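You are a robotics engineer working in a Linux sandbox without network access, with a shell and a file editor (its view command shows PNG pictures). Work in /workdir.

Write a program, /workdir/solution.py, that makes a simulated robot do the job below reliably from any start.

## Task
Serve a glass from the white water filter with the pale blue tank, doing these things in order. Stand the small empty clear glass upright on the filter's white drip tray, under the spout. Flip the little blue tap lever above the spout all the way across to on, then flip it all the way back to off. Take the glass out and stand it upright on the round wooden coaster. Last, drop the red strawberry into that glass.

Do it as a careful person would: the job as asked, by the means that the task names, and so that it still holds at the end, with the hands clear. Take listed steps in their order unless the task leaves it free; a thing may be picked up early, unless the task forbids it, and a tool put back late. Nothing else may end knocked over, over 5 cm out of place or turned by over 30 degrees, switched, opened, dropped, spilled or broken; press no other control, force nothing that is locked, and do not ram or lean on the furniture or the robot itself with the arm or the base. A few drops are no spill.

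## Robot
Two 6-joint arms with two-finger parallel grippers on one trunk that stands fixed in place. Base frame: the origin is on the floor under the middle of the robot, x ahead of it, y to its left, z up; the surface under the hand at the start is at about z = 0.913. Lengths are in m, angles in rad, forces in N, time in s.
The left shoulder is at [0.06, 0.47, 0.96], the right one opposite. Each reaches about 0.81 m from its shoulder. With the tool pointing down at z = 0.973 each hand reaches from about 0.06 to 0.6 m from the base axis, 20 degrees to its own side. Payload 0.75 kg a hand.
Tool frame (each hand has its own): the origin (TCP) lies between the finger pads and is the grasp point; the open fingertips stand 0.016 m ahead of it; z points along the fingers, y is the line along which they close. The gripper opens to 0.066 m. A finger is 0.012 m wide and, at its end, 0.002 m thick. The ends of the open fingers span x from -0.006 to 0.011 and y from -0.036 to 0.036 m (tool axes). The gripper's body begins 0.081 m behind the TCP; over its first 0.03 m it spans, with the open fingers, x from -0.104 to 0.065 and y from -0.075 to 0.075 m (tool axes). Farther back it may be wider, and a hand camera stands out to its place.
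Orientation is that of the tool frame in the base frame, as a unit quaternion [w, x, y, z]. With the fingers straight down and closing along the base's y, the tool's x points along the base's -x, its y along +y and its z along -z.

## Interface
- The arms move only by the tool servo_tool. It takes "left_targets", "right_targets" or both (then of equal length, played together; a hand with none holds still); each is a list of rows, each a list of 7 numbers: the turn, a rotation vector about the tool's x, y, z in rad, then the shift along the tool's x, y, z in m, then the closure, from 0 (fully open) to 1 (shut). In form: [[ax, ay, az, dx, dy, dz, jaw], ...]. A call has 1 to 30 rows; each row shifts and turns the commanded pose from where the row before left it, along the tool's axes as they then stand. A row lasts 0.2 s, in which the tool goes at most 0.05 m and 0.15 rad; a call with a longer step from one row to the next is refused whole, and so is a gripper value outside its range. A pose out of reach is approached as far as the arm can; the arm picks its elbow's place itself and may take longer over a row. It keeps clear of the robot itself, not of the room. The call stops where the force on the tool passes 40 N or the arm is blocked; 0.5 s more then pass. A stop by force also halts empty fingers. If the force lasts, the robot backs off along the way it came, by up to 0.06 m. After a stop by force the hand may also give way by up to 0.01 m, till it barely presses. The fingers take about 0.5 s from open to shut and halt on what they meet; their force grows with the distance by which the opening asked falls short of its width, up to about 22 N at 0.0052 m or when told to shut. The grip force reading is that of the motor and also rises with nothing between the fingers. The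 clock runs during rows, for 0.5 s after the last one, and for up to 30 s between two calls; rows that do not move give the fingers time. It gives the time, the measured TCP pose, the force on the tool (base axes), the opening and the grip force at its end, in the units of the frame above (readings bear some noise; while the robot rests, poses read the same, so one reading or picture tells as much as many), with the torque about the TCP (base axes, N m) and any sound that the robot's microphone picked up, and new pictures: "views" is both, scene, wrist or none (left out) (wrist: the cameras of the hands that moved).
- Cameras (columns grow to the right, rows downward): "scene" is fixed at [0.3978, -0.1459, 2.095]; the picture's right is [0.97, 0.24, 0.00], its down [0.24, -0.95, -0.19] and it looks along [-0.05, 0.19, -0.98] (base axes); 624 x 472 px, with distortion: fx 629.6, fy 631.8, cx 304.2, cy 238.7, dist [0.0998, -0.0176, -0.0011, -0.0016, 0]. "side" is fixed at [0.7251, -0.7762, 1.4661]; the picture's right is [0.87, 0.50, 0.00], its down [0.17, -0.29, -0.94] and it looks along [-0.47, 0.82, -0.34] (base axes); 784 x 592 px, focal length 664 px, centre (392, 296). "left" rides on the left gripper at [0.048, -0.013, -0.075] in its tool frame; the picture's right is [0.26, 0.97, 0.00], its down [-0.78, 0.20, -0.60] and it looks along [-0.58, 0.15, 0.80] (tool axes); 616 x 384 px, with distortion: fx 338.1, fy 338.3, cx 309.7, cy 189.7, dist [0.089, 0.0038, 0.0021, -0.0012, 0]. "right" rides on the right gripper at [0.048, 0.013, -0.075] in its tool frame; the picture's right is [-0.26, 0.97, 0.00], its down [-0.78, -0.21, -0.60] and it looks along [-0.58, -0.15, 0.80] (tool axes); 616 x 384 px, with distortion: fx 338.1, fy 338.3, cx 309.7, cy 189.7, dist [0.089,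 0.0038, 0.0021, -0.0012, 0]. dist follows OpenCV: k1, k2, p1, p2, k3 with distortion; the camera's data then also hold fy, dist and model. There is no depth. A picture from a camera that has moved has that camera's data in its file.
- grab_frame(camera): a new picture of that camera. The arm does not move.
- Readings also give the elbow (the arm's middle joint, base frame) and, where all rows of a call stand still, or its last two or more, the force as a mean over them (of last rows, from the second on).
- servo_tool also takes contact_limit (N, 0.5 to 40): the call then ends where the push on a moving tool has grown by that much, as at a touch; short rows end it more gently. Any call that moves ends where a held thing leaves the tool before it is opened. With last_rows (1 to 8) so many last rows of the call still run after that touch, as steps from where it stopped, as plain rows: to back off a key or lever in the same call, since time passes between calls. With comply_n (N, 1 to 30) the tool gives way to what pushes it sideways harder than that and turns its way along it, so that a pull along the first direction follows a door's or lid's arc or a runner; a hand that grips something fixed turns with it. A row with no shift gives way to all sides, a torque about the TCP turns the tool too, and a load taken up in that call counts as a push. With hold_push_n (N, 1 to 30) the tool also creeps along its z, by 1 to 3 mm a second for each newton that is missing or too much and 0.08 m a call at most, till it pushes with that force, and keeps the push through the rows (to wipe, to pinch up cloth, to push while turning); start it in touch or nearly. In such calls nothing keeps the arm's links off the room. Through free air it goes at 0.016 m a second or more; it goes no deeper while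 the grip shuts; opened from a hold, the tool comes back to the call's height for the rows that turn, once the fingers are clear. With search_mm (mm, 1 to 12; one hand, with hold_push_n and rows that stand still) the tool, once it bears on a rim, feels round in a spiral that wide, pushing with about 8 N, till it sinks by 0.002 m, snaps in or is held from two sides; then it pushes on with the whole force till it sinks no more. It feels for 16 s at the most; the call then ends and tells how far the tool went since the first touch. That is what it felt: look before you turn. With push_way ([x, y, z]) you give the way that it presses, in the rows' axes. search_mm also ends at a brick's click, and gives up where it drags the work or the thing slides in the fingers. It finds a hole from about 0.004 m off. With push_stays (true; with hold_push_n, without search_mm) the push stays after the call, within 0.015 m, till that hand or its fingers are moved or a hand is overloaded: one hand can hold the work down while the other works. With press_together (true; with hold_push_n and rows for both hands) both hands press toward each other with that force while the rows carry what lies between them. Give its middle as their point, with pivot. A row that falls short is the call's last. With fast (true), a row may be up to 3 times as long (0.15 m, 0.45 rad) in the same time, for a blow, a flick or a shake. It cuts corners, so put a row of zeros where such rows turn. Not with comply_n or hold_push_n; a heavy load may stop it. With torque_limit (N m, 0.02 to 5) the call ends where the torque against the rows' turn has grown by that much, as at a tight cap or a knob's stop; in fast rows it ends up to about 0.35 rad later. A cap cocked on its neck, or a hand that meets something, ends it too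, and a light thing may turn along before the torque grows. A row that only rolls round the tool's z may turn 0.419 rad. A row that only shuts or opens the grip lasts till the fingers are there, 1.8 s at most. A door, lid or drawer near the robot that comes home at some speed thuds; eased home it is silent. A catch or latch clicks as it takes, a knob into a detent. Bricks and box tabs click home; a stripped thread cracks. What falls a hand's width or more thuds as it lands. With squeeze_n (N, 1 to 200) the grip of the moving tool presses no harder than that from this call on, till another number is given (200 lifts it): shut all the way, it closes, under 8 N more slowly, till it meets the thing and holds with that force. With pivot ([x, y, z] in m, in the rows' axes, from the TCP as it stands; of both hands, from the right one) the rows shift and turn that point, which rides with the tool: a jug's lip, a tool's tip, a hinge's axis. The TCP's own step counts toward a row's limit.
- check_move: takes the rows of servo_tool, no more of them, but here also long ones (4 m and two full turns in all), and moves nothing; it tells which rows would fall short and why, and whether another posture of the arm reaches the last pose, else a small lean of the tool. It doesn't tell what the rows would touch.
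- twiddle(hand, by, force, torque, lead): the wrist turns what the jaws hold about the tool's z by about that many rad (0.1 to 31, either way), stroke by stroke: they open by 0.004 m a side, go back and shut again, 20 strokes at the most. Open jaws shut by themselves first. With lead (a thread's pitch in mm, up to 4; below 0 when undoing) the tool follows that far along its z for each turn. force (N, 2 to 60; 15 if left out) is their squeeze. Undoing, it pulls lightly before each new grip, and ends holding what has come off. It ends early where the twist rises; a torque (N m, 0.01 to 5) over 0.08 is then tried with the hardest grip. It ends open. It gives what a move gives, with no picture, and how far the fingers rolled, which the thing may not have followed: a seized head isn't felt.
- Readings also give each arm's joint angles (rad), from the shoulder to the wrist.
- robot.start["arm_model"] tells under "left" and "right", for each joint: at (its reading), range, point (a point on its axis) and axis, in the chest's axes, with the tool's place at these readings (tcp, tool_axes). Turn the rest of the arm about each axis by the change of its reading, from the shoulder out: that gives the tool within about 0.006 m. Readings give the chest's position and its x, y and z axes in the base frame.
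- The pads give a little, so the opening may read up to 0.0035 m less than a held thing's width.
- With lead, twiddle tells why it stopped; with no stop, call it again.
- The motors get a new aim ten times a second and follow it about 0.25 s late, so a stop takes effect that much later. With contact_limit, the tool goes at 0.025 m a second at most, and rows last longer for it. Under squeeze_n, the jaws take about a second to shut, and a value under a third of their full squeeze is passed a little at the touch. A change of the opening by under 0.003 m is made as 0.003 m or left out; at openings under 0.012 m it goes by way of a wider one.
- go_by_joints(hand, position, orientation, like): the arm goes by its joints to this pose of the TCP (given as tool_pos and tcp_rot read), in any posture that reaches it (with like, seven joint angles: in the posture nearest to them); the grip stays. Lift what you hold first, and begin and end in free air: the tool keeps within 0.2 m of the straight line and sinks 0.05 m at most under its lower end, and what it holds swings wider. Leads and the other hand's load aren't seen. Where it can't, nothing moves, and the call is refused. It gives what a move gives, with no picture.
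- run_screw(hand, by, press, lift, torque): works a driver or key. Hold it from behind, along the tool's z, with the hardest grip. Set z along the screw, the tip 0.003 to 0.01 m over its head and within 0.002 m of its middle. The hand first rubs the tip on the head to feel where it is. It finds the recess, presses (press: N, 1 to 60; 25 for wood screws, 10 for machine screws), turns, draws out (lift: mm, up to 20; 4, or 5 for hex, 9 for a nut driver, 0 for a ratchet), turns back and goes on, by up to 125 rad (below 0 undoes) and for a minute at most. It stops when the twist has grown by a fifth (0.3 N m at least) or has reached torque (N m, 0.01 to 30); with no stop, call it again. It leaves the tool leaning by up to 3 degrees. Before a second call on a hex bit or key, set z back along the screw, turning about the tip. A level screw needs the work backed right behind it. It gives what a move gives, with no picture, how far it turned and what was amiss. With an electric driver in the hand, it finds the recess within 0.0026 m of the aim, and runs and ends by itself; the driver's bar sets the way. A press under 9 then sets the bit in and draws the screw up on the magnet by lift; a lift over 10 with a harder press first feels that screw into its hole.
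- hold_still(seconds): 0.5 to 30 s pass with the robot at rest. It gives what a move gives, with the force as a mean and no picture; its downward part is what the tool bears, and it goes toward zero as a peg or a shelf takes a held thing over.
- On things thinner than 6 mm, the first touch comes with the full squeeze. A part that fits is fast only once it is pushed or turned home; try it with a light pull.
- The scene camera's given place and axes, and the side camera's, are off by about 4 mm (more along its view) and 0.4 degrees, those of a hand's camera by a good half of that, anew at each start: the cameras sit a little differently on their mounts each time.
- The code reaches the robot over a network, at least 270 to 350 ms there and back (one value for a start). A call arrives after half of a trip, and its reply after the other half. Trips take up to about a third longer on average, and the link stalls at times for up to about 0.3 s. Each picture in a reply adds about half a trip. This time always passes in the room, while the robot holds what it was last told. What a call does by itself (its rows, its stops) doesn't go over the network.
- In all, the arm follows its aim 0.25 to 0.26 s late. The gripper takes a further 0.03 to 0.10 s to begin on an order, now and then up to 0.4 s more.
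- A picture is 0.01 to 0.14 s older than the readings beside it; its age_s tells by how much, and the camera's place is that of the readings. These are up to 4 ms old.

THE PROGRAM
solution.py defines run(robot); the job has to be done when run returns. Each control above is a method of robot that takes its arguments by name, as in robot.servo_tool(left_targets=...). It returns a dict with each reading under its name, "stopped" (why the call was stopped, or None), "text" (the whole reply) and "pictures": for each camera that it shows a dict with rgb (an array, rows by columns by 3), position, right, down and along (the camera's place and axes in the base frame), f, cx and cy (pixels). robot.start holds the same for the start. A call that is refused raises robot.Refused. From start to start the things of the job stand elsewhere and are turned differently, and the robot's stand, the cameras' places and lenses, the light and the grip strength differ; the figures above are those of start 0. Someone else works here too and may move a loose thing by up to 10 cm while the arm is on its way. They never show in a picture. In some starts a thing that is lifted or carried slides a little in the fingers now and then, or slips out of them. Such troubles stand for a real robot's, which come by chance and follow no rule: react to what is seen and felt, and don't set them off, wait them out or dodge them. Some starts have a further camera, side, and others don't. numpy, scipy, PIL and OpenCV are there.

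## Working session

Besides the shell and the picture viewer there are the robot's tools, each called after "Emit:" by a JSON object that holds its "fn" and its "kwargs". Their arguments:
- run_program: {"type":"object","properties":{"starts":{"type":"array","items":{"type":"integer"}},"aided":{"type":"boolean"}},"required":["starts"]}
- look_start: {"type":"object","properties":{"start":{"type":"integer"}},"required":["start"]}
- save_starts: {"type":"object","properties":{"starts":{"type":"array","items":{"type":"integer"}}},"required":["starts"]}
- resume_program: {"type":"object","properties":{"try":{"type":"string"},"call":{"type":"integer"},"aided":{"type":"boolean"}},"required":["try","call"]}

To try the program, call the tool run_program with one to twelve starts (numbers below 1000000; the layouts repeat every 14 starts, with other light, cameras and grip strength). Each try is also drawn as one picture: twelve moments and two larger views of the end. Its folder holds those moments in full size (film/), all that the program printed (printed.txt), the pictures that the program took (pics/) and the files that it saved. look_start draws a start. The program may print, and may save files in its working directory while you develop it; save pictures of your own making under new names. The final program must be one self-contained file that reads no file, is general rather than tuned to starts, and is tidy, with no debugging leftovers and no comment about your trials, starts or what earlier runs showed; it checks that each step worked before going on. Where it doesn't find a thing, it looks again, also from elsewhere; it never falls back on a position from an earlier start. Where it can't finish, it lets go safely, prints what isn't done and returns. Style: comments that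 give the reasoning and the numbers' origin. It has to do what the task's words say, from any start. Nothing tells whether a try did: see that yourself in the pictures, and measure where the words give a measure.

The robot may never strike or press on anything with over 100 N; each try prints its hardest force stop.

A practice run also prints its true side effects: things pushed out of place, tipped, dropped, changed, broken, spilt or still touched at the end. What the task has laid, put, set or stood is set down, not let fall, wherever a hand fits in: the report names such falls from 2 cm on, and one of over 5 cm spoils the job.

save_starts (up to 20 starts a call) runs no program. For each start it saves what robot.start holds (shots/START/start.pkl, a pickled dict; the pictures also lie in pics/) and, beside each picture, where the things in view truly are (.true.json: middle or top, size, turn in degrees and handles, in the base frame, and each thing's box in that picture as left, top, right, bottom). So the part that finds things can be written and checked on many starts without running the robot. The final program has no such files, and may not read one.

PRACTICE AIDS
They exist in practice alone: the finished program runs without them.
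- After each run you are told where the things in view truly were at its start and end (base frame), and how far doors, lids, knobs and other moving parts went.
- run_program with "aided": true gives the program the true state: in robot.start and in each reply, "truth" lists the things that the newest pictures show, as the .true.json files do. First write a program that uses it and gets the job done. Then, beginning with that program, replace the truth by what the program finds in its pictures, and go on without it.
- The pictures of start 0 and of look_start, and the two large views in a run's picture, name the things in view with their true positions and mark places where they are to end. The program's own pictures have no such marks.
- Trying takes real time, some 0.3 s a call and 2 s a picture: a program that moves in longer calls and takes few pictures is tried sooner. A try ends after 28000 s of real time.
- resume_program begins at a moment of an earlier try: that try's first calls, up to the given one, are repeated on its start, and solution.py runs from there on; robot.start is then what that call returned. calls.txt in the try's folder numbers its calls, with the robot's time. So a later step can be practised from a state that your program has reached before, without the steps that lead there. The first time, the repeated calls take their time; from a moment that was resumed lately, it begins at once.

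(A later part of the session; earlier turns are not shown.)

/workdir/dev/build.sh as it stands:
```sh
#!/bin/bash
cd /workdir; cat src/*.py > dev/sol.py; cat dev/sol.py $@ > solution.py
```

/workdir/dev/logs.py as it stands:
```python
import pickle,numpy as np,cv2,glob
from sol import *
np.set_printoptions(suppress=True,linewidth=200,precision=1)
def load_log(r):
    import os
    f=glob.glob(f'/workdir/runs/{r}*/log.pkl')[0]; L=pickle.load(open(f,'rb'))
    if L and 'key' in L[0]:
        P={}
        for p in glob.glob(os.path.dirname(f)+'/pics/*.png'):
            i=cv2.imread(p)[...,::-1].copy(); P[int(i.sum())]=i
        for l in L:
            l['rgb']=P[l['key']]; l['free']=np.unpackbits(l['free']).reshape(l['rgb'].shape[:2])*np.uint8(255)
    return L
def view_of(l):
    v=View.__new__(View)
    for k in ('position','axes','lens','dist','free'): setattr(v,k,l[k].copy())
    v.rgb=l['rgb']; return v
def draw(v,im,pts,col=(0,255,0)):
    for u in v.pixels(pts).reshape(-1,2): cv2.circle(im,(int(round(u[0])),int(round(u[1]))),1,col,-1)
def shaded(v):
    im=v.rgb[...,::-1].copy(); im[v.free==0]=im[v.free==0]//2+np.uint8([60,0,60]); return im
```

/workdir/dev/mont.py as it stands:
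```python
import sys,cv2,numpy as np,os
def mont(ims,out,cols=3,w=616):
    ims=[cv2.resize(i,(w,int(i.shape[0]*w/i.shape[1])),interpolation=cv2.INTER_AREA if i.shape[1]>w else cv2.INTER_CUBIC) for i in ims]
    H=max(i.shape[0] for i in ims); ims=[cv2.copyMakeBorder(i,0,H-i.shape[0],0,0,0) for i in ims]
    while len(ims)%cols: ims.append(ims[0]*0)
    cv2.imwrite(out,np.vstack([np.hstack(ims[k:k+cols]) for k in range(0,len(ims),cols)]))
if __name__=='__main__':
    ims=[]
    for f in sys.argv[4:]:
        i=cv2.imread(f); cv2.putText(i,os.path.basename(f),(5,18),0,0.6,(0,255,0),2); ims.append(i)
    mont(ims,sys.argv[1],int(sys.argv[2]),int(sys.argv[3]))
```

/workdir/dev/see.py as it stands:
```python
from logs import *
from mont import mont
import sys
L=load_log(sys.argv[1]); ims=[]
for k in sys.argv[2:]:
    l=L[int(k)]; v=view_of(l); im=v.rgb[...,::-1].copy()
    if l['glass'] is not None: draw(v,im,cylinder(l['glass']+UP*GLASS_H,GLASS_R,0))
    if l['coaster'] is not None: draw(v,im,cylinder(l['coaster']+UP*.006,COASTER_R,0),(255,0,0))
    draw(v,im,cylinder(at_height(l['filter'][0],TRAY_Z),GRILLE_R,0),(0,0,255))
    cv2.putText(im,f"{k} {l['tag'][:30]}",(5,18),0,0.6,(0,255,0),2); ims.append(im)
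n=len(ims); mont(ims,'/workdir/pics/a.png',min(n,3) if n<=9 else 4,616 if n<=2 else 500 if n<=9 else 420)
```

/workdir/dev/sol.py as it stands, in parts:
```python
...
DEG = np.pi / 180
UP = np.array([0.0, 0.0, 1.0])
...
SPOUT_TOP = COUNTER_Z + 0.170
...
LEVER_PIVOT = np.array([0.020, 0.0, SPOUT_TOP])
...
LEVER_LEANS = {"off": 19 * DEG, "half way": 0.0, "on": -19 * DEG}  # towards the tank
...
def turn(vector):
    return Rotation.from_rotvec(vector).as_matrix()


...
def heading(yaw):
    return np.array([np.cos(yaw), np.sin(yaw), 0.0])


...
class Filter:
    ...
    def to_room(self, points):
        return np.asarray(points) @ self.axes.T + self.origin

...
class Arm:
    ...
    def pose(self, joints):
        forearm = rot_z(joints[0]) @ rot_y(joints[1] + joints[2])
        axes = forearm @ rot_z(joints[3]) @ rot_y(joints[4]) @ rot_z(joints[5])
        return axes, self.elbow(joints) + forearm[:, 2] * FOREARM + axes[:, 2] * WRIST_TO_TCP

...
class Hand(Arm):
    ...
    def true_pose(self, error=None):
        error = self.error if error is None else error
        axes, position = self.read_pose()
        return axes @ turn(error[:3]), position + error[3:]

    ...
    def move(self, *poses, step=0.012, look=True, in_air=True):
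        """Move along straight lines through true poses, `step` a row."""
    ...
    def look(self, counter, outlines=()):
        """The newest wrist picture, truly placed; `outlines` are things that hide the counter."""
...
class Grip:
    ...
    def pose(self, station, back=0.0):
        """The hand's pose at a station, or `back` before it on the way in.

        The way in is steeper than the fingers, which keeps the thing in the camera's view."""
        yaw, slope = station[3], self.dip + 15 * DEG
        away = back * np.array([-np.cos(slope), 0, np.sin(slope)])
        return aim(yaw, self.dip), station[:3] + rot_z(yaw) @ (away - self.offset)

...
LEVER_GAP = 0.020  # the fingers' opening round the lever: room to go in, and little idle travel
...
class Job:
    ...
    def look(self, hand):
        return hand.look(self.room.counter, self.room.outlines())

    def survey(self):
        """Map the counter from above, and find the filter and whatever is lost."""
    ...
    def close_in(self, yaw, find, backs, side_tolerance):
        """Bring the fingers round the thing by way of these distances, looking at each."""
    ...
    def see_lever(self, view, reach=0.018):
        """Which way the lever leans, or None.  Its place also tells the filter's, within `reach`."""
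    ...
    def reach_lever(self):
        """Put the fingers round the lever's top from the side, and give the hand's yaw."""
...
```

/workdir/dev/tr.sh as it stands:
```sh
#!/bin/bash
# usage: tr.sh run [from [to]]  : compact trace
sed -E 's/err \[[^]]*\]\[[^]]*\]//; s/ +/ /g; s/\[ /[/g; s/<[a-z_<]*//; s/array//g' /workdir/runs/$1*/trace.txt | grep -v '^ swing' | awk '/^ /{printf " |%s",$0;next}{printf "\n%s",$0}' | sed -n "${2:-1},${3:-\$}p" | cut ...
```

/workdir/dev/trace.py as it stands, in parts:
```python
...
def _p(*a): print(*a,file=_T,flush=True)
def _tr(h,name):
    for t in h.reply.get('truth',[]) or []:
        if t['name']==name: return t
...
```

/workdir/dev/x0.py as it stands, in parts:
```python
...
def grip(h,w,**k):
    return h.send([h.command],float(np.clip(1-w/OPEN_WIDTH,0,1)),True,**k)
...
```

Emit:
{"fn": "run_program", "kwargs": {"starts": [7,10,100,101,102,103,104,105], "aided": true}}

```text
start 7: the program ran to its end; ended at 213 s after 110 calls; force stops 0; side effects: none; picture: runs/016_start7/film.png
truly, at the start (base frame, m): juice glass middle [0.583, 0.149, 0.956], turned 49.0 degrees; water filter stand top [0.5, 0.3, 0.929], turned -90.0 degrees; water filter tap middle [0.524, 0.3, 1.094], turned to -0.0 degrees (shut 0.0, open 38.0); coaster middle [0.385, -0.112, 0.916], turned 146.0 degrees; strawberry middle [0.357, 0.132, 0.93], turned 130.0 degrees; lemon half middle [0.4, -0.45, 0.931], turned -90.0 degrees; orange half middle [0.4, -0.55, 0.931], turned -90.0 degrees; orange half middle [0.4, -0.65, 0.931], turned -90.0 degrees; filter tank middle [0.633, 0.3, 1.158], turned -90.0 degrees; batter jug middle [0.59, 0.594, 0.973], turned -120.0 degrees; mug middle [0.579, -0.643, 0.961], turned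 -130.0 degrees; water filter middle [0.57, 0.3, 0.998], turned -90.0 degrees; teaspoon middle [0.608, -0.42, 0.918], turned -82.0 degrees; coffee bean jar middle [0.67, -0.51, 0.973], turned -90.0 degrees; grounds cup middle [0.62, -0.3, 0.938], turned -90.0 degrees; waffle iron switch middle [0.684, 0.489, 0.935], turned to 0.0 degrees (shut 0.0, open 38.0)
truly, at the end (base frame, m): juice glass middle [0.385, -0.11, 0.962], turned 7.0 degrees; water filter stand top [0.5, 0.3, 0.929], turned -90.0 degrees; water filter tap middle [0.524, 0.3, 1.094], turned to -0.0 degrees (shut 0.0, open 38.0); coaster middle [0.385, -0.112, 0.916], turned 146.0 degrees; strawberry middle [0.39, -0.114, 0.945], turned 125.0 degrees; lemon half middle [0.4, -0.45, 0.931], turned -90.0 degrees; orange half middle [0.4, -0.55, 0.931], turned -90.0 degrees; orange half middle [0.4, -0.65, 0.931], turned -90.0 degrees; filter tank middle [0.633, 0.3, 1.158], turned -90.0 degrees; batter jug middle [0.59, 0.594, 0.973], turned -120.0 degrees; mug middle [0.579, -0.643, 0.961], turned -130.0 degrees; water filter middle [0.57, 0.3, 0.998], turned -90.0 degrees; teaspoon middle [0.608, -0.42, 0.918], turned -82.0 degrees; coffee bean jar middle [0.67, -0.51, 0.973], turned -90.0 degrees; grounds cup middle [0.62, -0.3, 0.938], turned -90.0 degrees; waffle iron switch middle [0.684, 0.489, 0.935], turned to 0.0 degrees (shut 0.0, open 38.0)
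truly, parts that move: water filter tap turns from 0 (shut) to 38 (open) degrees: -0 at the start, -0 to 38 on the way, -0 at the end; waffle iron switch turns from 0 (shut) to 38 (open) degrees: 0 at the start, 0 to 0 on the way, 0 at the end; citrus press lever turns from -75 (shut) to 0 (open) degrees: -75 at the start, -75 to -75 on the way, -75 at the end; soda maker head slides from 0 (shut) to 83 (open) mm: 0 at the start, 0 to 0 on the way, 0 at the end; waffle iron lid turns from 0 (shut) to 100 (open) degrees: -0 at the start, -0 to -0 on the way, -0 at the end
Done.

start 10: the program ran to its end; ended at 190 s after 104 calls; force stops 0; side effects: none; picture: runs/016_start10/film.png
truly, at the start (base frame, m): juice glass middle [0.458, -0.045, 0.956], turned -61.0 degrees; water filter stand top [0.5, 0.1, 0.929], turned -90.0 degrees; water filter tap middle [0.524, 0.1, 1.094], turned to -0.0 degrees (shut 0.0, open 38.0); coaster middle [0.311, -0.151, 0.916], turned -133.0 degrees; strawberry middle [0.332, -0.041, 0.93], turned 137.0 degrees; lemon half middle [0.4, -0.65, 0.931], turned -90.0 degrees; batter jug middle [0.59, 0.394, 0.973], turned -120.0 degrees; orange half middle [0.4, -0.75, 0.931], turned -90.0 degrees; water pitcher middle [0.614, -0.337, 0.998], turned -110.0 degrees; grounds cup middle [0.62, -0.5, 0.938], turned -90.0 degrees; teaspoon middle [0.608, -0.62, 0.918], turned -82.0 degrees
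truly, at the end (base frame, m): juice glass middle [0.31, -0.151, 0.962], turned -82.0 degrees; water filter stand top [0.5, 0.1, 0.929], turned -90.0 degrees; water filter tap middle [0.524, 0.1, 1.094], turned to -0.0 degrees (shut 0.0, open 38.0); coaster middle [0.311, -0.151, 0.916], turned -133.0 degrees; strawberry middle [0.311, -0.151, 0.945], turned 136.0 degrees; lemon half middle [0.4, -0.65, 0.931], turned -90.0 degrees; batter jug middle [0.59, 0.394, 0.973], turned -120.0 degrees; orange half middle [0.4, -0.75, 0.931], turned -90.0 degrees; water pitcher middle [0.614, -0.337, 0.998], turned -110.0 degrees; grounds cup middle [0.62, -0.5, 0.938], turned -90.0 degrees; teaspoon middle [0.608, -0.62, 0.918], turned -82.0 degrees
truly, parts that move: water filter tap turns from 0 (shut) to 38 (open) degrees: -0 at the start, -0 to 38 on the way, -0 at the end; waffle iron switch turns from 0 (shut) to 38 (open) degrees: 0 at the start, 0 to 0 on the way, 0 at the end; waffle iron lid turns from 0 (shut) to 100 (open) degrees: -0 at the start, -0 to -0 on the way, -0 at the end
Done.

start 100: the program ran to its end; ended at 201 s after 102 calls; force stops 0; side effects: none; picture: runs/016_start100/film.png
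truly, at the start (base frame, m): juice glass middle [0.502, -0.153, 0.956], turned 76.0 degrees; water filter stand top [0.5, 0.1, 0.929], turned -90.0 degrees; water filter tap middle [0.524, 0.1, 1.094], turned to -0.0 degrees (shut 0.0, open 38.0); coaster middle [0.396, -0.343, 0.916], turned -67.0 degrees; strawberry middle [0.368, -0.121, 0.93], turned 172.0 degrees; lemon half middle [0.4, -0.65, 0.931], turned -90.0 degrees; batter jug middle [0.59, 0.394, 0.973], turned -120.0 degrees; orange half middle [0.4, -0.75, 0.931], turned -90.0 degrees; water pitcher middle [0.614, -0.337, 0.998], turned -110.0 degrees; grounds cup middle [0.62, -0.5, 0.938], turned -90.0 degrees; teaspoon middle [0.608, -0.62, 0.918], turned -82.0 degrees
truly, at the end (base frame, m): juice glass middle [0.395, -0.339, 0.962], turned 6.0 degrees; water filter stand top [0.5, 0.1, 0.929], turned -90.0 degrees; water filter tap middle [0.524, 0.1, 1.094], turned to -0.0 degrees (shut 0.0, open 38.0); coaster middle [0.396, -0.343, 0.916], turned -67.0 degrees; strawberry middle [0.393, -0.332, 0.945], turned 167.0 degrees; lemon half middle [0.4, -0.65, 0.931], turned -90.0 degrees; batter jug middle [0.59, 0.394, 0.973], turned -120.0 degrees; orange half middle [0.4, -0.75, 0.931], turned -90.0 degrees; water pitcher middle [0.614, -0.337, 0.998], turned -110.0 degrees; grounds cup middle [0.62, -0.5, 0.938], turned -90.0 degrees; teaspoon middle [0.608, -0.62, 0.918], turned -82.0 degrees
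truly, parts that move: water filter tap turns from 0 (shut) to 38 (open) degrees: -0 at the start, -0 to 38 on the way, -0 at the end; soda maker head slides from 0 (shut) to 83 (open) mm: 0 at the start, 0 to 0 on the way, 0 at the end; soda maker button slides from 0 (shut) to 4 (open) mm: -0 at the start, -0 to -0 on the way, -0 at the end; waffle iron switch turns from 0 (shut) to 38 (open) degrees: 0 at the start, 0 to 0 on the way, 0 at the end; waffle iron lid turns from 0 (shut) to 100 (open) degrees: -0 at the start, -0 to -0 on the way, -0 at the end; citrus press lever turns from -75 (shut) to 0 (open) degrees: -75 at the start, -75 to -75 on the way, -75 at the end
Done.

start 101: the program ran to its end; ended at 200 s after 98 calls; force stops 0; side effects: none; picture: runs/016_start101/film.png
truly, at the start (base frame, m): juice glass middle [0.415, -0.088, 0.956], turned -178.0 degrees; water filter stand top [0.5, 0.1, 0.929], turned -90.0 degrees; water filter tap middle [0.524, 0.1, 1.094], turned to -0.0 degrees (shut 0.0, open 38.0); coaster middle [0.557, -0.163, 0.916], turned -122.0 degrees; strawberry middle [0.314, -0.121, 0.93], turned -164.0 degrees; lemon half middle [0.4, -0.65, 0.931], turned -90.0 degrees; batter jug middle [0.59, 0.394, 0.973], turned -120.0 degrees; orange half middle [0.4, -0.75, 0.931], turned -90.0 degrees; water pitcher middle [0.614, -0.337, 0.998], turned -110.0 degrees; grounds cup middle [0.62, -0.5, 0.938], turned -90.0 degrees; teaspoon middle [0.608, -0.62, 0.918], turned -82.0 degrees
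truly, at the end (base frame, m): juice glass middle [0.567, -0.16, 0.962], turned 156.0 degrees; water filter stand top [0.5, 0.1, 0.929], turned -90.0 degrees; water filter tap middle [0.524, 0.1, 1.094], turned to -0.0 degrees (shut 0.0, open 38.0); coaster middle [0.557, -0.163, 0.916], turned -122.0 degrees; strawberry middle [0.57, -0.155, 0.945], turned -169.0 degrees; lemon half middle [0.4, -0.65, 0.931], turned -90.0 degrees; batter jug middle [0.59, 0.394, 0.973], turned -120.0 degrees; orange half middle [0.4, -0.75, 0.931], turned -90.0 degrees; water pitcher middle [0.614, -0.337, 0.998], turned -110.0 degrees; grounds cup middle [0.62, -0.5, 0.938], turned -90.0 degrees; teaspoon middle [0.608, -0.62, 0.918], turned -82.0 degrees
truly, parts that move: water filter tap turns from 0 (shut) to 38 (open) degrees: -0 at the start, -0 to 38 on the way, -0 at the end; waffle iron switch turns from 0 (shut) to 38 (open) degrees: 0 at the start, 0 to 0 on the way, 0 at the end; waffle iron lid turns from 0 (shut) to 100 (open) degrees: -0 at the start, -0 to -0 on the way, -0 at the end; soda maker head slides from 0 (shut) to 83 (open) mm: 0 at the start, 0 to 0 on the way, 0 at the end; soda maker button slides from 0 (shut) to 4 (open) mm: -0 at the start, -0 to -0 on the way, -0 at the end; citrus press lever turns from -75 (shut) to 0 (open) degrees: -75 at the start, -75 to -75 on the way, -75 at the end
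Done.

start 102: the program ran to its end; ended at 193 s after 101 calls; force stops 0; side effects: none; picture: runs/016_start102/film.png
truly, at the start (base frame, m): juice glass middle [0.546, -0.117, 0.956], turned -53.0 degrees; water filter stand top [0.5, 0.1, 0.929], turned -90.0 degrees; water filter tap middle [0.524, 0.1, 1.094], turned to -0.0 degrees (shut 0.0, open 38.0); coaster middle [0.306, -0.222, 0.916], turned 159.0 degrees; strawberry middle [0.313, -0.126, 0.93], turned -143.0 degrees; lemon half middle [0.4, -0.65, 0.931], turned -90.0 degrees; batter jug middle [0.59, 0.394, 0.973], turned -120.0 degrees; orange half middle [0.4, -0.75, 0.931], turned -90.0 degrees; water pitcher middle [0.614, -0.337, 0.998], turned -110.0 degrees; grounds cup middle [0.62, -0.5, 0.938], turned -90.0 degrees; teaspoon middle [0.608, -0.62, 0.918], turned -82.0 degrees
truly, at the end (base frame, m): juice glass middle [0.305, -0.221, 0.962], turned -63.0 degrees; water filter stand top [0.5, 0.1, 0.929], turned -90.0 degrees; water filter tap middle [0.524, 0.1, 1.094], turned to -0.0 degrees (shut 0.0, open 38.0); coaster middle [0.306, -0.222, 0.916], turned 159.0 degrees; strawberry middle [0.31, -0.215, 0.945], turned -139.0 degrees; lemon half middle [0.4, -0.65, 0.931], turned -90.0 degrees; batter jug middle [0.59, 0.394, 0.973], turned -120.0 degrees; orange half middle [0.4, -0.75, 0.931], turned -90.0 degrees; water pitcher middle [0.614, -0.337, 0.998], turned -110.0 degrees; grounds cup middle [0.62, -0.5, 0.938], turned -90.0 degrees; teaspoon middle [0.608, -0.62, 0.918], turned -82.0 degrees
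truly, parts that move: water filter tap turns from 0 (shut) to 38 (open) degrees: -0 at the start, -0 to 38 on the way, -0 at the end; soda maker head slides from 0 (shut) to 83 (open) mm: 0 at the start, 0 to 0 on the way, 0 at the end; soda maker button slides from 0 (shut) to 4 (open) mm: -0 at the start, -0 to -0 on the way, -0 at the end; waffle iron switch turns from 0 (shut) to 38 (open) degrees: 0 at the start, 0 to 0 on the way, 0 at the end; waffle iron lid turns from 0 (shut) to 100 (open) degrees: -0 at the start, -0 to -0 on the way, -0 at the end; citrus press lever turns from -75 (shut) to 0 (open) degrees: -74.9 at the start, -74.9 to -74.9 on the way, -74.9 at the end
Done.

start 103: the program ran to its end; ended at 256 s after 135 calls; force stops 0; side effects: none; picture: runs/016_start103/film.png
truly, at the start (base frame, m): juice glass middle [0.495, -0.065, 0.956], turned -174.0 degrees; water filter stand top [0.5, 0.2, 0.929], turned -90.0 degrees; water filter tap middle [0.524, 0.2, 1.094], turned to -0.0 degrees (shut 0.0, open 38.0); coaster middle [0.388, -0.194, 0.916], turned -56.0 degrees; strawberry middle [0.363, 0.002, 0.93], turned -127.0 degrees; lemon half middle [0.4, -0.55, 0.931], turned -90.0 degrees; orange half middle [0.4, -0.65, 0.931], turned -90.0 degrees; batter jug middle [0.59, 0.494, 0.973], turned -120.0 degrees; orange half middle [0.4, -0.75, 0.931], turned -90.0 degrees; grounds cup middle [0.62, -0.4, 0.938], turned -90.0 degrees; teaspoon middle [0.608, -0.52, 0.918], turned -82.0 degrees; filter tank middle [0.633, 0.2, 1.158], turned -90.0 degrees; water pitcher middle [0.614, -0.237, 0.998], turned -110.0 degrees; mug middle [0.579, -0.743, 0.961], turned -130.0 degrees; coffee bean jar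 middle [0.67, -0.61, 0.973], turned -90.0 degrees; water filter middle [0.57, 0.2, 0.998], turned -90.0 degrees
truly, at the end (base frame, m): juice glass middle [0.386, -0.197, 0.962], turned -174.0 degrees; water filter stand top [0.5, 0.2, 0.929], turned -90.0 degrees; water filter tap middle [0.524, 0.2, 1.094], turned to -0.0 degrees (shut 0.0, open 38.0); coaster middle [0.388, -0.194, 0.916], turned -56.0 degrees; strawberry middle [0.384, -0.197, 0.945], turned -127.0 degrees; lemon half middle [0.4, -0.55, 0.931], turned -90.0 degrees; orange half middle [0.4, -0.65, 0.931], turned -90.0 degrees; batter jug middle [0.59, 0.494, 0.973], turned -120.0 degrees; orange half middle [0.4, -0.75, 0.931], turned -90.0 degrees; grounds cup middle [0.62, -0.4, 0.938], turned -90.0 degrees; teaspoon middle [0.608, -0.52, 0.918], turned -82.0 degrees; filter tank middle [0.633, 0.2, 1.158], turned -90.0 degrees; water pitcher middle [0.614, -0.237, 0.998], turned -110.0 degrees; mug middle [0.579, -0.743, 0.961], turned -130.0 degrees; coffee bean jar middle [0.67, -0.61, 0.973], turned -90.0 degrees; water filter middle [0.57, 0.2, 0.998], turned -90.0 degrees
truly, parts that move: water filter tap turns from 0 (shut) to 38 (open) degrees: -0 at the start, -0 to 38 on the way, -0 at the end; waffle iron switch turns from 0 (shut) to 38 (open) degrees: 0 at the start, 0 to 0 on the way, 0 at the end; waffle iron lid turns from 0 (shut) to 100 (open) degrees: -0 at the start, -0 to -0 on the way, -0 at the end
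Trying to stand the glass on the tray: the glass has moved.
Done.

start 104: the program ran to its end; ended at 402 s after 214 calls; force stops 0; side effects: spilled 19 ml or g; something was spilt; picture: runs/016_start104/film.png
truly, at the start (base frame, m): juice glass middle [0.465, -0.135, 0.956], turned 67.0 degrees; water filter stand top [0.5, 0.1, 0.929], turned -90.0 degrees; water filter tap middle [0.524, 0.1, 1.094], turned to -0.0 degrees (shut 0.0, open 38.0); coaster middle [0.349, -0.299, 0.916], turned -11.0 degrees; strawberry middle [0.389, -0.009, 0.93], turned 115.0 degrees; lemon half middle [0.4, -0.65, 0.931], turned -90.0 degrees; batter jug middle [0.59, 0.394, 0.973], turned -120.0 degrees; orange half middle [0.4, -0.75, 0.931], turned -90.0 degrees; water pitcher middle [0.614, -0.337, 0.998], turned -110.0 degrees; grounds cup middle [0.62, -0.5, 0.938], turned -90.0 degrees; teaspoon middle [0.608, -0.62, 0.918], turned -82.0 degrees
truly, at the end (base frame, m): juice glass middle [0.353, -0.298, 0.962], turned 126.0 degrees; water filter stand top [0.5, 0.1, 0.929], turned -90.0 degrees; water filter tap middle [0.524, 0.1, 1.094], turned to -0.0 degrees (shut 0.0, open 38.0); coaster middle [0.349, -0.299, 0.916], turned -12.0 degrees; strawberry middle [0.339, -0.192, 0.93], turned 116.0 degrees; lemon half middle [0.4, -0.65, 0.931], turned -90.0 degrees; batter jug middle [0.59, 0.394, 0.973], turned -120.0 degrees; orange half middle [0.4, -0.75, 0.931], turned -90.0 degrees; water pitcher middle [0.614, -0.337, 0.998], turned -110.0 degrees; grounds cup middle [0.62, -0.5, 0.938], turned -90.0 degrees; teaspoon middle [0.608, -0.62, 0.918], turned -82.0 degrees
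truly, parts that move: water filter tap turns from 0 (shut) to 38 (open) degrees: -0 at the start, -0 to 38 on the way, -0 at the end; waffle iron switch turns from 0 (shut) to 38 (open) degrees: 0 at the start, 0 to 0 on the way, 0 at the end; waffle iron lid turns from 0 (shut) to 100 (open) degrees: -0 at the start, -0 to -0 on the way, -0 at the end; citrus press lever turns from -75 (shut) to 0 (open) degrees: -75 at the start, -75 to -75 on the way, -75 at the end; soda maker head slides from 0 (shut) to 83 (open) mm: 0 at the start, 0 to 0 on the way, 0 at the end; soda maker button slides from 0 (shut) to 4 (open) mm: -0 at the start, -0 to -0 on the way, -0 at the end
Trying to drop the strawberry into the glass: the glass is not where it was.
Trying to drop the strawberry into the glass: the glass is not where it was.
Trying to drop the strawberry into the glass: the glass has moved.
Trying to drop the strawberry into the glass: the glass is not quite where it was thought to be.
Trying to drop the strawberry into the glass: the glass is not where it was.
Trying to drop the strawberry into the glass: the glass is not where it was.
Not done: drop the strawberry into the glass.

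start 105: the program ran to its end; ended at 80 s after 32 calls; force stops 0; side effects: none; picture: runs/016_start105/film.png
truly, at the start (base frame, m): juice glass middle [0.583, 0.149, 0.956], turned 49.0 degrees; water filter stand top [0.5, 0.3, 0.929], turned -90.0 degrees; water filter tap middle [0.524, 0.3, 1.094], turned to -0.0 degrees (shut 0.0, open 38.0); coaster middle [0.385, -0.112, 0.916], turned 146.0 degrees; strawberry middle [0.357, 0.132, 0.93], turned 130.0 degrees; lemon half middle [0.4, -0.45, 0.931], turned -90.0 degrees; orange half middle [0.4, -0.55, 0.931], turned -90.0 degrees; orange half middle [0.4, -0.65, 0.931], turned -90.0 degrees; filter tank middle [0.633, 0.3, 1.158], turned -90.0 degrees; batter jug middle [0.59, 0.594, 0.973], turned -120.0 degrees; mug middle [0.579, -0.643, 0.961], turned -130.0 degrees; water filter middle [0.57, 0.3, 0.998], turned -90.0 degrees; teaspoon middle [0.608, -0.42, 0.918], turned -82.0 degrees; coffee bean jar middle [0.67, -0.51, 0.973], turned -90.0 degrees; grounds cup middle [0.62, -0.3, 0.938], turned -90.0 degrees; waffle iron switch middle [0.684, 0.489, 0.935], turned to 0.0 degrees (shut 0.0, open 38.0)
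truly, at the end (base frame, m): juice glass middle [0.583, 0.149, 0.956], turned 49.0 degrees; water filter stand top [0.5, 0.3, 0.929], turned -90.0 degrees; water filter tap middle [0.524, 0.3, 1.094], turned to -0.0 degrees (shut 0.0, open 38.0); coaster middle [0.385, -0.112, 0.916], turned 146.0 degrees; strawberry middle [0.357, 0.132, 0.93], turned 130.0 degrees; lemon half middle [0.4, -0.45, 0.931], turned -90.0 degrees; orange half middle [0.4, -0.55, 0.931], turned -90.0 degrees; orange half middle [0.4, -0.65, 0.931], turned -90.0 degrees; filter tank middle [0.633, 0.3, 1.158], turned -90.0 degrees; batter jug middle [0.59, 0.594, 0.973], turned -120.0 degrees; mug middle [0.579, -0.643, 0.961], turned -130.0 degrees; water filter middle [0.57, 0.3, 0.998], turned -90.0 degrees; teaspoon middle [0.608, -0.42, 0.918], turned -82.0 degrees; coffee bean jar middle [0.67, -0.51, 0.973], turned -90.0 degrees; grounds cup middle [0.62, -0.3, 0.938], turned -90.0 degrees; waffle iron switch middle [0.684, 0.489, 0.935], turned to 0.0 degrees (shut 0.0, open 38.0)
truly, parts that move: water filter tap turns from 0 (shut) to 38 (open) degrees: -0 at the start, -0 to -0 on the way, -0 at the end; waffle iron switch turns from 0 (shut) to 38 (open) degrees: 0 at the start, 0 to 0 on the way, 0 at the end; coffee mill crank turns from 0 (shut) to 360 (open) degrees: -0 at the start, -0 to -0 on the way, -0 at the end
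Trying to stand the glass on the tray: the wrist picture does not match the counter.
Trying to stand the glass on the tray: the wrist picture does not match the counter.
Trying to stand the glass on the tray: the wrist picture does not match the counter.
Trying to stand the glass on the tray: the wrist picture does not match the counter.
Trying to stand the glass on the tray: the wrist picture does not match the counter.
Trying to stand the glass on the tray: the wrist picture does not match the counter.
Not done: stand the glass on the tray; flip the lever on and off; stand the glass on the coaster; drop the strawberry into the glass.
```

```bash
cd /workdir; head -12 runs/016_start105/trace.txt | cut -c1-200; W=210 dev/tr.sh 016_start104 20 75
```

```text
SURVEY [498.6 296.2   0. ] 0.0 [('glass', array([ 689. , -514.5,  913. ])), ('coaster', array([ 382., -114.,  913.])), ('strawberry', array([354., 128., 913.]))]
PICK glass right 45 -30 [ 689.  -514.5  913. ]
  swing r [  0 -34  91   0 109   0]
  swing r [  3 -22  84 -10  91 -44]
  swing r [  5  -9  78 -21  74 -89]
  swing r [   8    3   71  -31   57 -133]
  swing r [   8   18   71  -31   57 -133]
#0 come_near<pick<fetch<glass_to_tray r t15 NOMATCH p [ 628 -480 1083] err [0. 0. 0.][0. 0. 0.]  F7 w66.0/0  
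TROUBLE the wrist picture does not match the counter
PICK glass right 45 -30 [ 689.  -514.5  913. ]
#1 come_near<pick<fetch<glass_to_tray r t15 NOMATCH p [ 628 -480 1083] err [0. 0. 0.][0. 0. 0.]  F7 w66.0/0  
TROUBLE the wrist picture does not match the counter
#15 go_with_load l t45 p [485 117 1008] miss [-0.8 -0.5 0.1] 0.4 F21 w53.6/25  | hold 0.51 [5.2 -0.2 -66.2] foot [489.6 117.9 942. ] | tray True [488.3 119.8 0. ]
#16 go_with_load l t47 p [483 121 997] miss [-0.4 2.2 -3.3] 0.5 F4 w53.6/26  | hold 0.91 [4.4 -0.1 -64.2] foot [486.7 122. 932.7]
#17 go_with_load l t49 p [484 120 992] miss [0.2 1.4 3.2] 0.5 F8 w53.6/26  | hold 0.8 [3.3 -0.1 -64.2] foot [487.9 121.3 928.2]
#18 set_down l t54 p [409 105 1070] miss [1.6 -1.7 2.8] 0.4 F9 w65.6/0  | glass [0.8 -1.3] [0.38, 0.45, 0.97, 0.44] q 1.83
#19 come_near l t64 p [491 220 1193] F11 w65.6/0 -0.0 | lever off [0.89, 0.63, 0.48] [487.9 120.2 0. ] | glass [0.8 0.6] [0.52, 0.49, 0.98, 0.47] q 1.53
#20 close_in l t69 p [495 169 1151] miss [-0.2 1.7 -0.9] 0.8 F7 w20.2/0 -0.0 | lever off [0.91, 0.63, 0.51] [487.5 119.8 0. ] | glass [-0.4 -1.2] [0.44, 0.28, 0.8, 0.4] q 1.25
#21 close_in l t71 p [505 145 1127] miss [1.2 1.6 0.6] 0.9 F19 w20.2/0 -0.0 | lever off [0.89, 0.59, 0.49] [487.1 119.8 0. ]
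#22 close_in l t73 p [509 130 1114] miss [0.7 0.1 1.2] 0.6 F20 w20.2/0 -0.0 | lever off [0.92, 0.59, 0.54] [487.1 119.8 0. ]
#23 close_in l t75 p [513 121 1102] miss [1.1 1. -0.3] 0.3 F17 w20.2/0 -0.0 | lever off [0.87, 0.61, 0.5] [487.5 119.8 0. ]
#24 push_lever l t77 p [496 116 1108] miss [2.5 -0.5 3. ] 0.8 F22 w20.4/1 click 38.0 | lever on [0.39, 0.61, 0.71] [487.5 119.4 0. ]
#25 push_lever l t81 p [521 120 1110] miss [-5.3 -3.3 8.5] 1.5 F21 w20.6/1 22.8 | lever None [0.5, 0.48, 0.37] [487.5 119.4 0. ]
#26 flip_lever l t84 p [497 135 1123] miss [0.9 -1.5 3. ] 0.5 F22 w20.2/0 37.9 | lever on [0.51, 0.66, 0.91] [488.3 119.8 0. ]
#27 close_in l t86 p [503 119 1106] miss [-0.1 -0.9 3.8] 0.5 F19 w20.2/0 37.9 | lever on [0.49, 0.61, 0.89] [488.3 119.8 0. ]
#28 close_in l t88 p [505 120 1101] miss [1.3 0.2 -0.7] 0.7 F4 w20.2/0 37.9 | lever on [0.49, 0.62, 0.82] [488.7 120.2 0. ]
#29 push_lever l t90 p [519 120 1101] miss [-8.2 -4.2 -0.6] 1.9 F32 w21.6/4 click -0.0 | lever off [0.81, 0.57, 0.39] [487.9 120.2 0. ]
#30 work_lever l t98 p [486 196 1180] miss [0.8 2.3 1.6] 0.7 F4 w66.0/0 -0.0 | lever off [0.89, 0.64, 0.49] [487.9 120.2 0. ]
PICK glass right 25 70 [488.6 119.7 929. ]
#31 come_near r t107 p [444 37 1063] F18 w66.0/0  | glass [1. 1.] [0.35, 0.38, 0.55, 0.33] q 0.89
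#32 close_in r t110 p [462 49 1051] miss [-1.5 0.8 -2.3] 0.7 F20 w66.0/0  | glass [-0.9 -1. ] [0.33, 0.4, 0.63, 0.36] q 1.03
#33 close_in r t112 p [469 67 1036] miss [-0. -0.3 0.8] 0.4 F20 w66.0/0  | glass [0.7 0.8] [0.36, 0.4, 0.34, 0.63] q 1.03
#34 close_in r t114 p [477 83 1019] miss [0.6 -1.7 -2.2] 0.2 F21 w66.0/0  | glass [-0.5 -0.1] [0.36, 0.34, 0.62, 0.32] q 1.01
#35 close_in r t117 p [480 96 1008] miss [-0.2 -0.5 -2.4] 0.2 F23 w66.0/0  | glass [-1.1 -0.3] [0.4, 0.37, 0.61, 0.42] q 1.07
#36 close_in r t119 p [483 107 1001] miss [-0.4 -0.3 0.4] 0.2 F23 w66.0/0  | glass [0.3 -0. ] [0.3, 0.33, 0.63, 0.29] q 1.08
#37 close_in r t121 p [487 117 991] miss [0.5 1. -0.6] 0.4 F25 w66.0/0  | glass [0.3 0.8] [0.38, 0.38, 0.65, 0.29] q 1.09
#38 pick r t124 p [487 118 992] F5 w52.0/25  | hold 0.6 [2.2 0.1 -60.4] foot [487.9 120.5 931.3]
CARRY [340. -280. 919.] 90
#39 go_with_load r t126 p [487 118 994] miss [-0.1 -0.3 -9.7] 1.4 F12 w52.0/26  | hold 0.67 [3.2 -0.4 -60.4] foot [487.6 119.9 933.8] | coaster None [0.08, 0.0]
#40 go_with_load r t128 p [470 74 996] miss [0.2 1.4 -7.5] 0.7 F27 w52.0/26  | hold 0.66 [-0. 0.2 -59.3] foot [470.5 75.1 937. ] | coaster None [0.02, 0.0]
#41 go_with_load r t131 p [457 33 1002] miss [1.4 1.4 -0.5] 0.3 F25 w52.0/26  | hold 0.64 [1.1 -0.1 -59.9] foot [456.9 34. 942.4] | coaster None [0.03, 0.0]
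#42 go_with_load r t134 p [438 -14 1005] miss [-0.2 0.4 1.4] 0.4 F23 w52.0/25  | hold 0.58 [1.1 0.8 -60.3] foot [437.8 -12.4 944.5] | coaster None [0.03, 0.0]
#43 go_with_load r t136 p [424 -58 1005] miss [1.1 0.6 0.7] 0.7 F20 w52.0/26  | hold 0.59 [2.3 0.7 -60.7] foot [423.9 -55. 943.9] | coaster None [0.17, 0.0]
#44 go_with_load r t138 p [403 -104 1002] miss [-2.8 0.6 -2.3] 0.7 F19 w52.0/26  | hold 0.58 [0.7 0.8 -59.7] foot [403.3 -102.9 942.2] | coaster None [0.03, 0.02]
#45 go_with_load r t141 p [391 -147 1005] miss [1.5 -0. 1.7] 0.3 F18 w52.0/26  | hold 0.55 [0.7 0.5 -59.7] foot [391.4 -146.4 945.2] | coaster None [0.1, 0.08]
#46 go_with_load r t143 p [374 -191 1005] miss [0.8 0.3 1.4] 0.4 F18 w52.0/26  | hold 0.58 [1.5 0.5 -60.1] foot [373.6 -190.3 944.5] | coaster None [0.2, 0.2]
#47 go_with_load r t146 p [358 -237 1005] miss [1.4 -0.1 1.8] 0.4 F15 w52.0/26  | hold 0.54 [-0.3 1.8 -57.9] foot [356.8 -237.6 947.4] | coaster [1. -1.2] [0.6, 0.63]
#48 go_with_load r t148 p [341 -277 1000] miss [-0.7 2.6 -1.6] 0.6 F16 w52.0/26  | hold 0.52 [2.9 0.2 -62.9] foot [340.8 -274.5 936.9] | coaster [-1.2 2.6] [0.62, 0.65]
#49 go_with_load r t151 p [340 -284 988] miss [0.1 -2.3 0.8] 0.7 F4 w52.0/25  | hold 0.55 [0.5 2.6 -61.9] foot [338.1 -282.9 925.8]
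#50 go_with_load r t153 p [344 -280 981] miss [1.3 -0.6 4.5] 0.9 F6 w52.0/26  | hold 0.59 [2.3 0.2 -60. ] foot [343.2 -278.3 921.3]
#51 set_down r t159 p [340 -363 1050] miss [-2.5 1.6 -1.7] 1.9 F11 w66.0/0  | glass [0.1 -2.5] [0.46, 0.4, 0.61, 0.68] q 0.96 | coaster [-0.5 -0.4] [0.63, 0.66]
PICK strawberry right 50 0 [378. 10. 913.]
#52 come_near r t168 p [346 3 1044] F20 w66.0/0  | strawberry [-0.4 -0.5] [0.79, 0.86]
#53 close_in r t172 p [336 10 1010] miss [-1.3 0.6 -1.2] 0.8 F26 w52.0/0  | strawberry [0.3 0.3] [0.8, 0.85]
#54 close_in r t174 p [352 11 978] miss [-0.7 1.5 -1.7] 0.6 F9 w52.0/0  | strawberry [-0.4 -0.4] [0.79, 0.85]
#55 close_in r t176 p [364 9 954] miss [-0.3 -0.9 -0.7] 0.8 F8 w52.0/0  | strawberry [1. 0.3] [0.79, 0.85]
#56 close_in r t178 p [374 10 934] miss [-1.1 -0.2 -0.6] 0.2 F7 w52.0/0  | strawberry [0.3 -0.4] [0.79, 0.86]
#57 pick r t181 NOMATCH p [374 9 931] F5 w27.4/4 
CARRY [343.3 -280.9 1001. ] 0
#58 go_with_load r t183 p [371 8 962] miss [-2.6 -0.7 -4. ] 0.8 F10 w27.4/4 
#59 go_with_load r t185 p [368 -31 987] miss [-0.8 0.9 -0.8] 0.3 F21 w27.4/4 
#60 go_with_load r t187 p [362 -74 1008] miss [-1.6 0.3 -0.8] 0.7 F19 w27.4/4 
#61 go_with_load r t189 p [357 -114 1031] miss [-1.7 1.4 -0. ] 0.9 F18 w27.4/4 
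#62 go_with_load r t191 p [351 -158 1043] miss [-1.9 0.3 -0.6] 0.9 F16 w27.4/4 
#63 go_with_load r t194 p [347 -203 1048] miss [-0.7 0.3 -0.8] 0.8 F15 w27.4/4 
#64 go_with_load r t196 p [340 -246 1053] miss [-2.3 1.2 -0.6] 0.3 F14 w27.4/4 
#65 go_with_load r t198 p [336 -280 1057] miss [-1.6 1.1 -0.5] 0.5 F13 w27.4/4 
#66 go_with_load r t200 p [320 -282 1045] miss [0.5 -1.6 1.1] 0.4 F13 w27.4/4  | glass None [0.34, 0.47] q 0.68
```

```bash
cd /workdir/dev && python3 see.py 016_start105 0 1 3 5
```

```text
(no output)
```

View /workdir/pics/a.png

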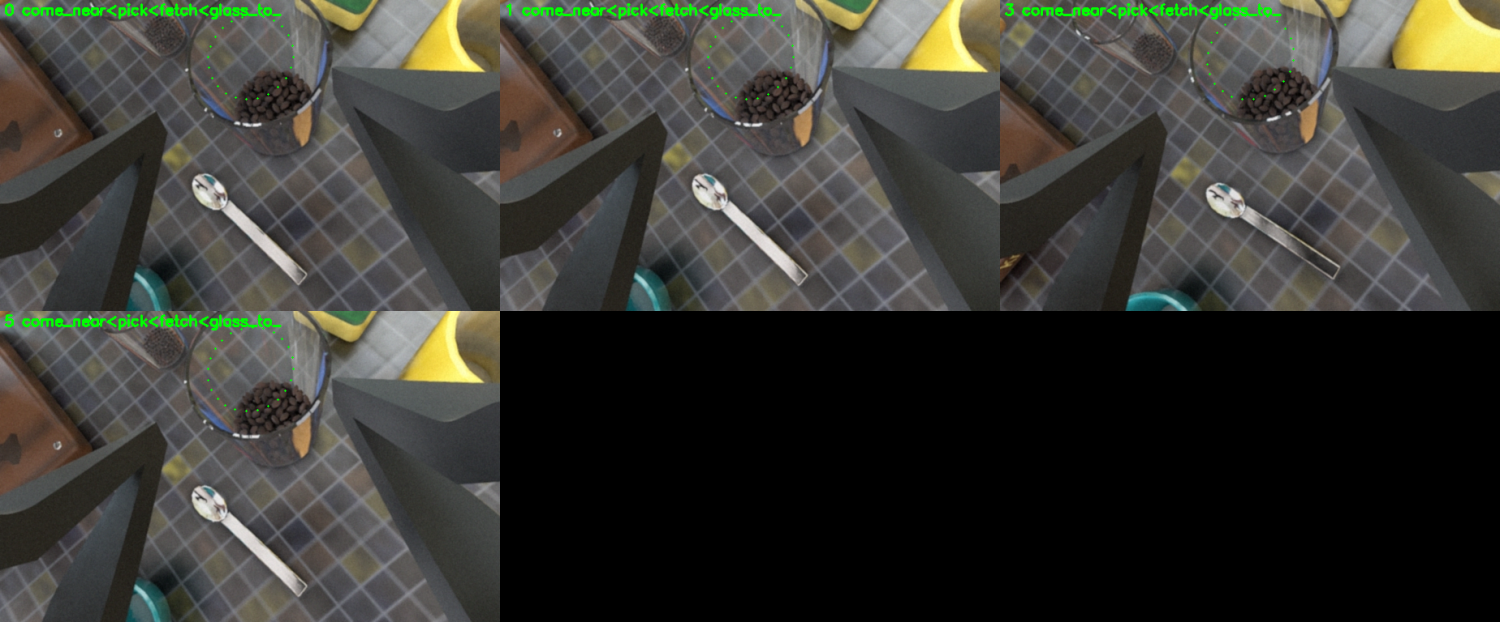

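```bash
cd /workdir && cat > dev/lev_stats.sh <<'EOF'
#!/bin/bash
# last approach + pushes of each run
for d in "$@"; do echo -n "$(basename $d): "; grep -E '^#' $d/trace.txt | grep -B1 push_lever | grep -v '^--' | sed -E 's/^#[0-9]+ (close_in|push_lever|flip_lever)[^ ]* . t([0-9]+) .*p \[ *([0-9]+) +(-?[0-9]+) +([0-9]+)\].*miss (\[[^]]*\]) [0-9.]+ F([0-9]+) w[0-9.]+\/([0-9]+) (.*)/\1 t\2 z\5 \6 g\8 \9/; s/close_in/in/; s/push_lever/P/; s/ +/ /g; s/\[ /[/' | tr '\n' '|'; echo; done
EOF
chmod +x dev/lev_stats.sh; dev/lev_stats.sh runs/015* runs/016*; cat dev/e5.py | head -50
```

```text
015_start10: in t94 z1101 [0. -1.1 -0.6] g0 -0.0|P t95 z1101 [5.1 2.6 -3.9] g2 click 38.0|P t99 z1102 [-0.8 1.9 -0. ] g3 click -0.0|in t118 z1103 [2. 0.1 0.6] g0 -0.0|P t120 z1104 [-6.2 -5.5 1.6] g2 -0.0|
015_start11: in t68 z1101 [0.6 1.5 -0.8] g0 -0.0|P t70 z1102 [4.3 2.7 -2.8] g2 click 38.0|P t74 z1107 [-6.4 -3.2 4.6] g1 click -0.0|in t89 z1101 [-0.8 -0.8 -0.7] g0 -0.0|P t91 z1103 [-6.2 -5.3 0.6] g2 -0.0|
015_start12: in t122 z1101 [0.4 -0.9 -0.8] g0 -0.0|P t123 z1104 [4.6 -0.3 -0.8] g1 click 38.0|P t127 z1106 [-6.1 -3.4 3.6] g2 click -0.0|
015_start13: in t67 z1102 [0.2 0.8 -0.4] g0 -0.0|P t68 z1107 [2.3 0.7 2.2] g1 click 38.0|P t72 z1106 [-5.7 -3.8 3.8] g1 click -0.0|
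015_start4: in t64 z1103 [0.3 0.1 1.1] g0 -0.0|P t66 z1101 [4.7 1.9 -4. ] g2 click 38.0|P t69 z1104 [-5.8 -3.8 2.2] g2 click -0.0|
015_start7: 
015_start8: in t81 z1102 [0.5 -0.7 -0.2] g0 -0.0|P t83 z1103 [3.9 2.3 -1.9] g2 click 38.0|P t87 z1104 [-6.3 -4.8 1.9] g4 click -0.0|
015_start9: in t96 z1102 [0.4 0.1 -0.4] g0 -0.0|P t97 z1106 [3.1 1.6 0.6] g2 click 38.0|P t101 z1105 [-5.5 -3.8 2.7] g2 click -0.0|
016_start10: in t68 z1101 [0.3 -0.6 -1.2] g0 -0.0|P t70 z1102 [4. 4.5 -2.6] g2 click 38.0|P t73 z1104 [-5.8 -5.5 1.9] g2 click -0.0|
016_start100: in t71 z1103 [0.8 -0.5 0.8] g0 -0.0|P t73 z1104 [4.5 1.1 -1.5] g2 click 38.0|P t76 z1106 [-5. -5.1 3.6] g2 click -0.0|
016_start101: in t77 z1103 [-0.2 1.6 1.4] g0 -0.0|P t80 z1102 [4.6 -0.1 -2.6] g2 click 38.0|P t83 z1105 [-5.2 -4.7 3.3] g4 click -0.0|
016_start102: in t70 z1103 [0.3 -0.4 1.1] g0 -0.0|P t72 z1102 [4. 1.5 -3.2] g1 click 38.0|P t75 z1106 [-5. -4.6 3.7] g2 click -0.0|
016_start103: in t94 z1100 [-0.9 -0.6 -1.7] g0 -0.0|P t96 z1101 [4.9 0.8 -3.7] g3 click 38.0|P t100 z1107 [-4.4 -4.8 5.2] g3 click -0.0|
016_start104: in t75 z1102 [1.1 1. -0.3] g0 -0.0|P t77 z1108 [2.5 -0.5 3. ] g1 click 38.0|P t81 z1110 [-5.3 -3.3 8.5] g1 22.8|in t88 z1101 [1.3 0.2 -0.7] g0 37.9|P t90 z1101 [-8.2 -4.2 -0.6] g4 click -0.0|
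016_start105: 
016_start7: in t70 z1102 [0.1 0.5 -0.3] g0 -0.0|P t72 z1100 [5.6 0.4 -5. ] g4 click 38.0|P t76 z1104 [-7.1 -2.2 2.2] g4 click -0.0|

def _run(robot):
    job=Job(robot); job.survey(); room=job.room; place=room.filter
    lever=Thing("lever",0.005,0.023); lever.foot=place.to_room(LEVER_PIVOT+(0.005,0,0))
    yaws=place.yaw+np.array([-76,76])*DEG
    grips=[Grip(hand,lever,dip,-0.001*aim(0,dip)[:,2]-UP*0.019,LEVER_GAP) for hand in job.hands for dip in np.array([25,30,35])*DEG]
    ways=[(*way,grip) for grip in grips for way in room.ways_in(grip,lever.foot+place.axes[:,0]*0.008,yaws)]
    c,yaw,_,grip=min(ways,key=lambda w:w[0]); hand=grip.hand
    def find(view):
        before,state=lever.foot,job.see_lever(view)
        if state is None: raise Trouble("no lever")
        lever.foot=place.to_room(LEVER_PIVOT+(0.015*LEVER_LEANS[state],0,0)); return apart(before,lever.foot)
    job.close_in(grip,yaw,(0.07,0.035,0.015,0),find,0.003)
    _p('X',f'cost {c:.1f} yaw {yaw/DEG:.0f} dip {grip.dip/DEG:.0f}')
    p0=np.array(_tr(hand,'water filter tap')['pivot']); o0=place.origin.copy()
    for up,slope,roll in ((0,0,0),(.002,0,12),(.002,.3,12),(.003,.2,20),(.004,0,0),(.002,.3,0)):
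      for state in ('on','off'):
        way=np.sign(LEVER_LEANS[state])*place.axes[:,0]; side=heading(yaw+np.pi/2); side*=np.sign(side@way)
        piv=place.to_room(LEVER_PIVOT); o=[]
        for extra in np.arange(-0.013,0.03,0.003):
            A,p=grip.pose(np.r_[piv+way*extra+side*LEVER_GAP/2+UP*(up+slope*min(extra+.013,.015)-LEVER_GAP/2*np.sin(roll*DEG)),yaw]); A=turn(np.cross(UP,way)*roll*DEG)@A
            hand.move((A,p),step=0.008,in_air=False); rep=hand.reply
            seen=job.see_lever(job.look(hand)); t=_tr(hand,'water filter tap') or {}
            miss=(hand.true_pose()[1]-p)@rot_z(yaw)
            o.append(f'{extra*1e3:.0f}:{t.get("now",-9):.0f}{(seen or "?")[:2]}({abs(miss[1])*1e3:.0f},z{(hand.true_pose()[1][2]-SPOUT_TOP)*1e3:.0f},{rep[hand.side+"_gripper_force"]:.1f})')
            if abs(t.get('now',19)-(38 if state=='on' else 0))<1: break
        _p('X',up,slope,roll,state,*o,'slid',(np.array(t.get('pivot',p0))-p0)[:2]*1e3)
```

```bash
cd /workdir && cat > dev/e6.py <<'EOF'

def _run(robot):
    job=Job(robot); job.survey(); room=job.room; place=room.filter; job.flipped_on=True
    yaw=job.reach_lever(); grip=job.grip; hand=grip.hand
    tap=lambda:_tr(hand,'water filter tap') or {}
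    p0=np.array(tap()['pivot'])
    for height,roll in ((16,12),(13,12),(16,18),(13,18),(19,12),(16,6),(11,15),(15,15),(15,15)):
      grip.offset[2]=-height/1000
      try: job.close_in(yaw,job.follow_lever,[0],0.003)
      except Trouble as t: _p('X trouble',t)
      o=[]
      for state in ('on','off'):
        way=place.axes[:,0]*np.sign(LEVER_LEANS[state]); across=heading(yaw+np.pi/2); across*=np.sign(across@way)
        R=turn(np.cross(UP,way)*roll*DEG)
        for past in np.arange(4)*0.005+(0.005 if state=='on' else 0.009):
            foot=place.to_room(LEVER_PIVOT)+way*past+across*LEVER_GAP/2
            A,p=grip.pose(np.r_[foot,yaw]); hand.move((R@A,p),step=0.015,in_air=False); rep=hand.reply
            seen=job.see_lever(job.look(hand),0.008); t=tap(); P=hand.true_pose()[1]
            o.append(f'{state}{past*1e3:.0f}:{t.get("now",-9):.0f}{(seen or "?")[:2]}(m{(P-p)@way*1e3:.0f},z{(P[2]-SPOUT_TOP)*1e3:.0f},g{rep[hand.side+"_gripper_force"]:.1f})')
            if abs(t.get('now',19)-(38 if state=='on' else 0))<1: break
      _p('X',height,roll,*o,'slid',(np.array(t.get('pivot',p0))-p0)[:2]*1e3)
EOF
dev/build.sh dev/trace.py dev/e6.py
```

```text
(no output)
```

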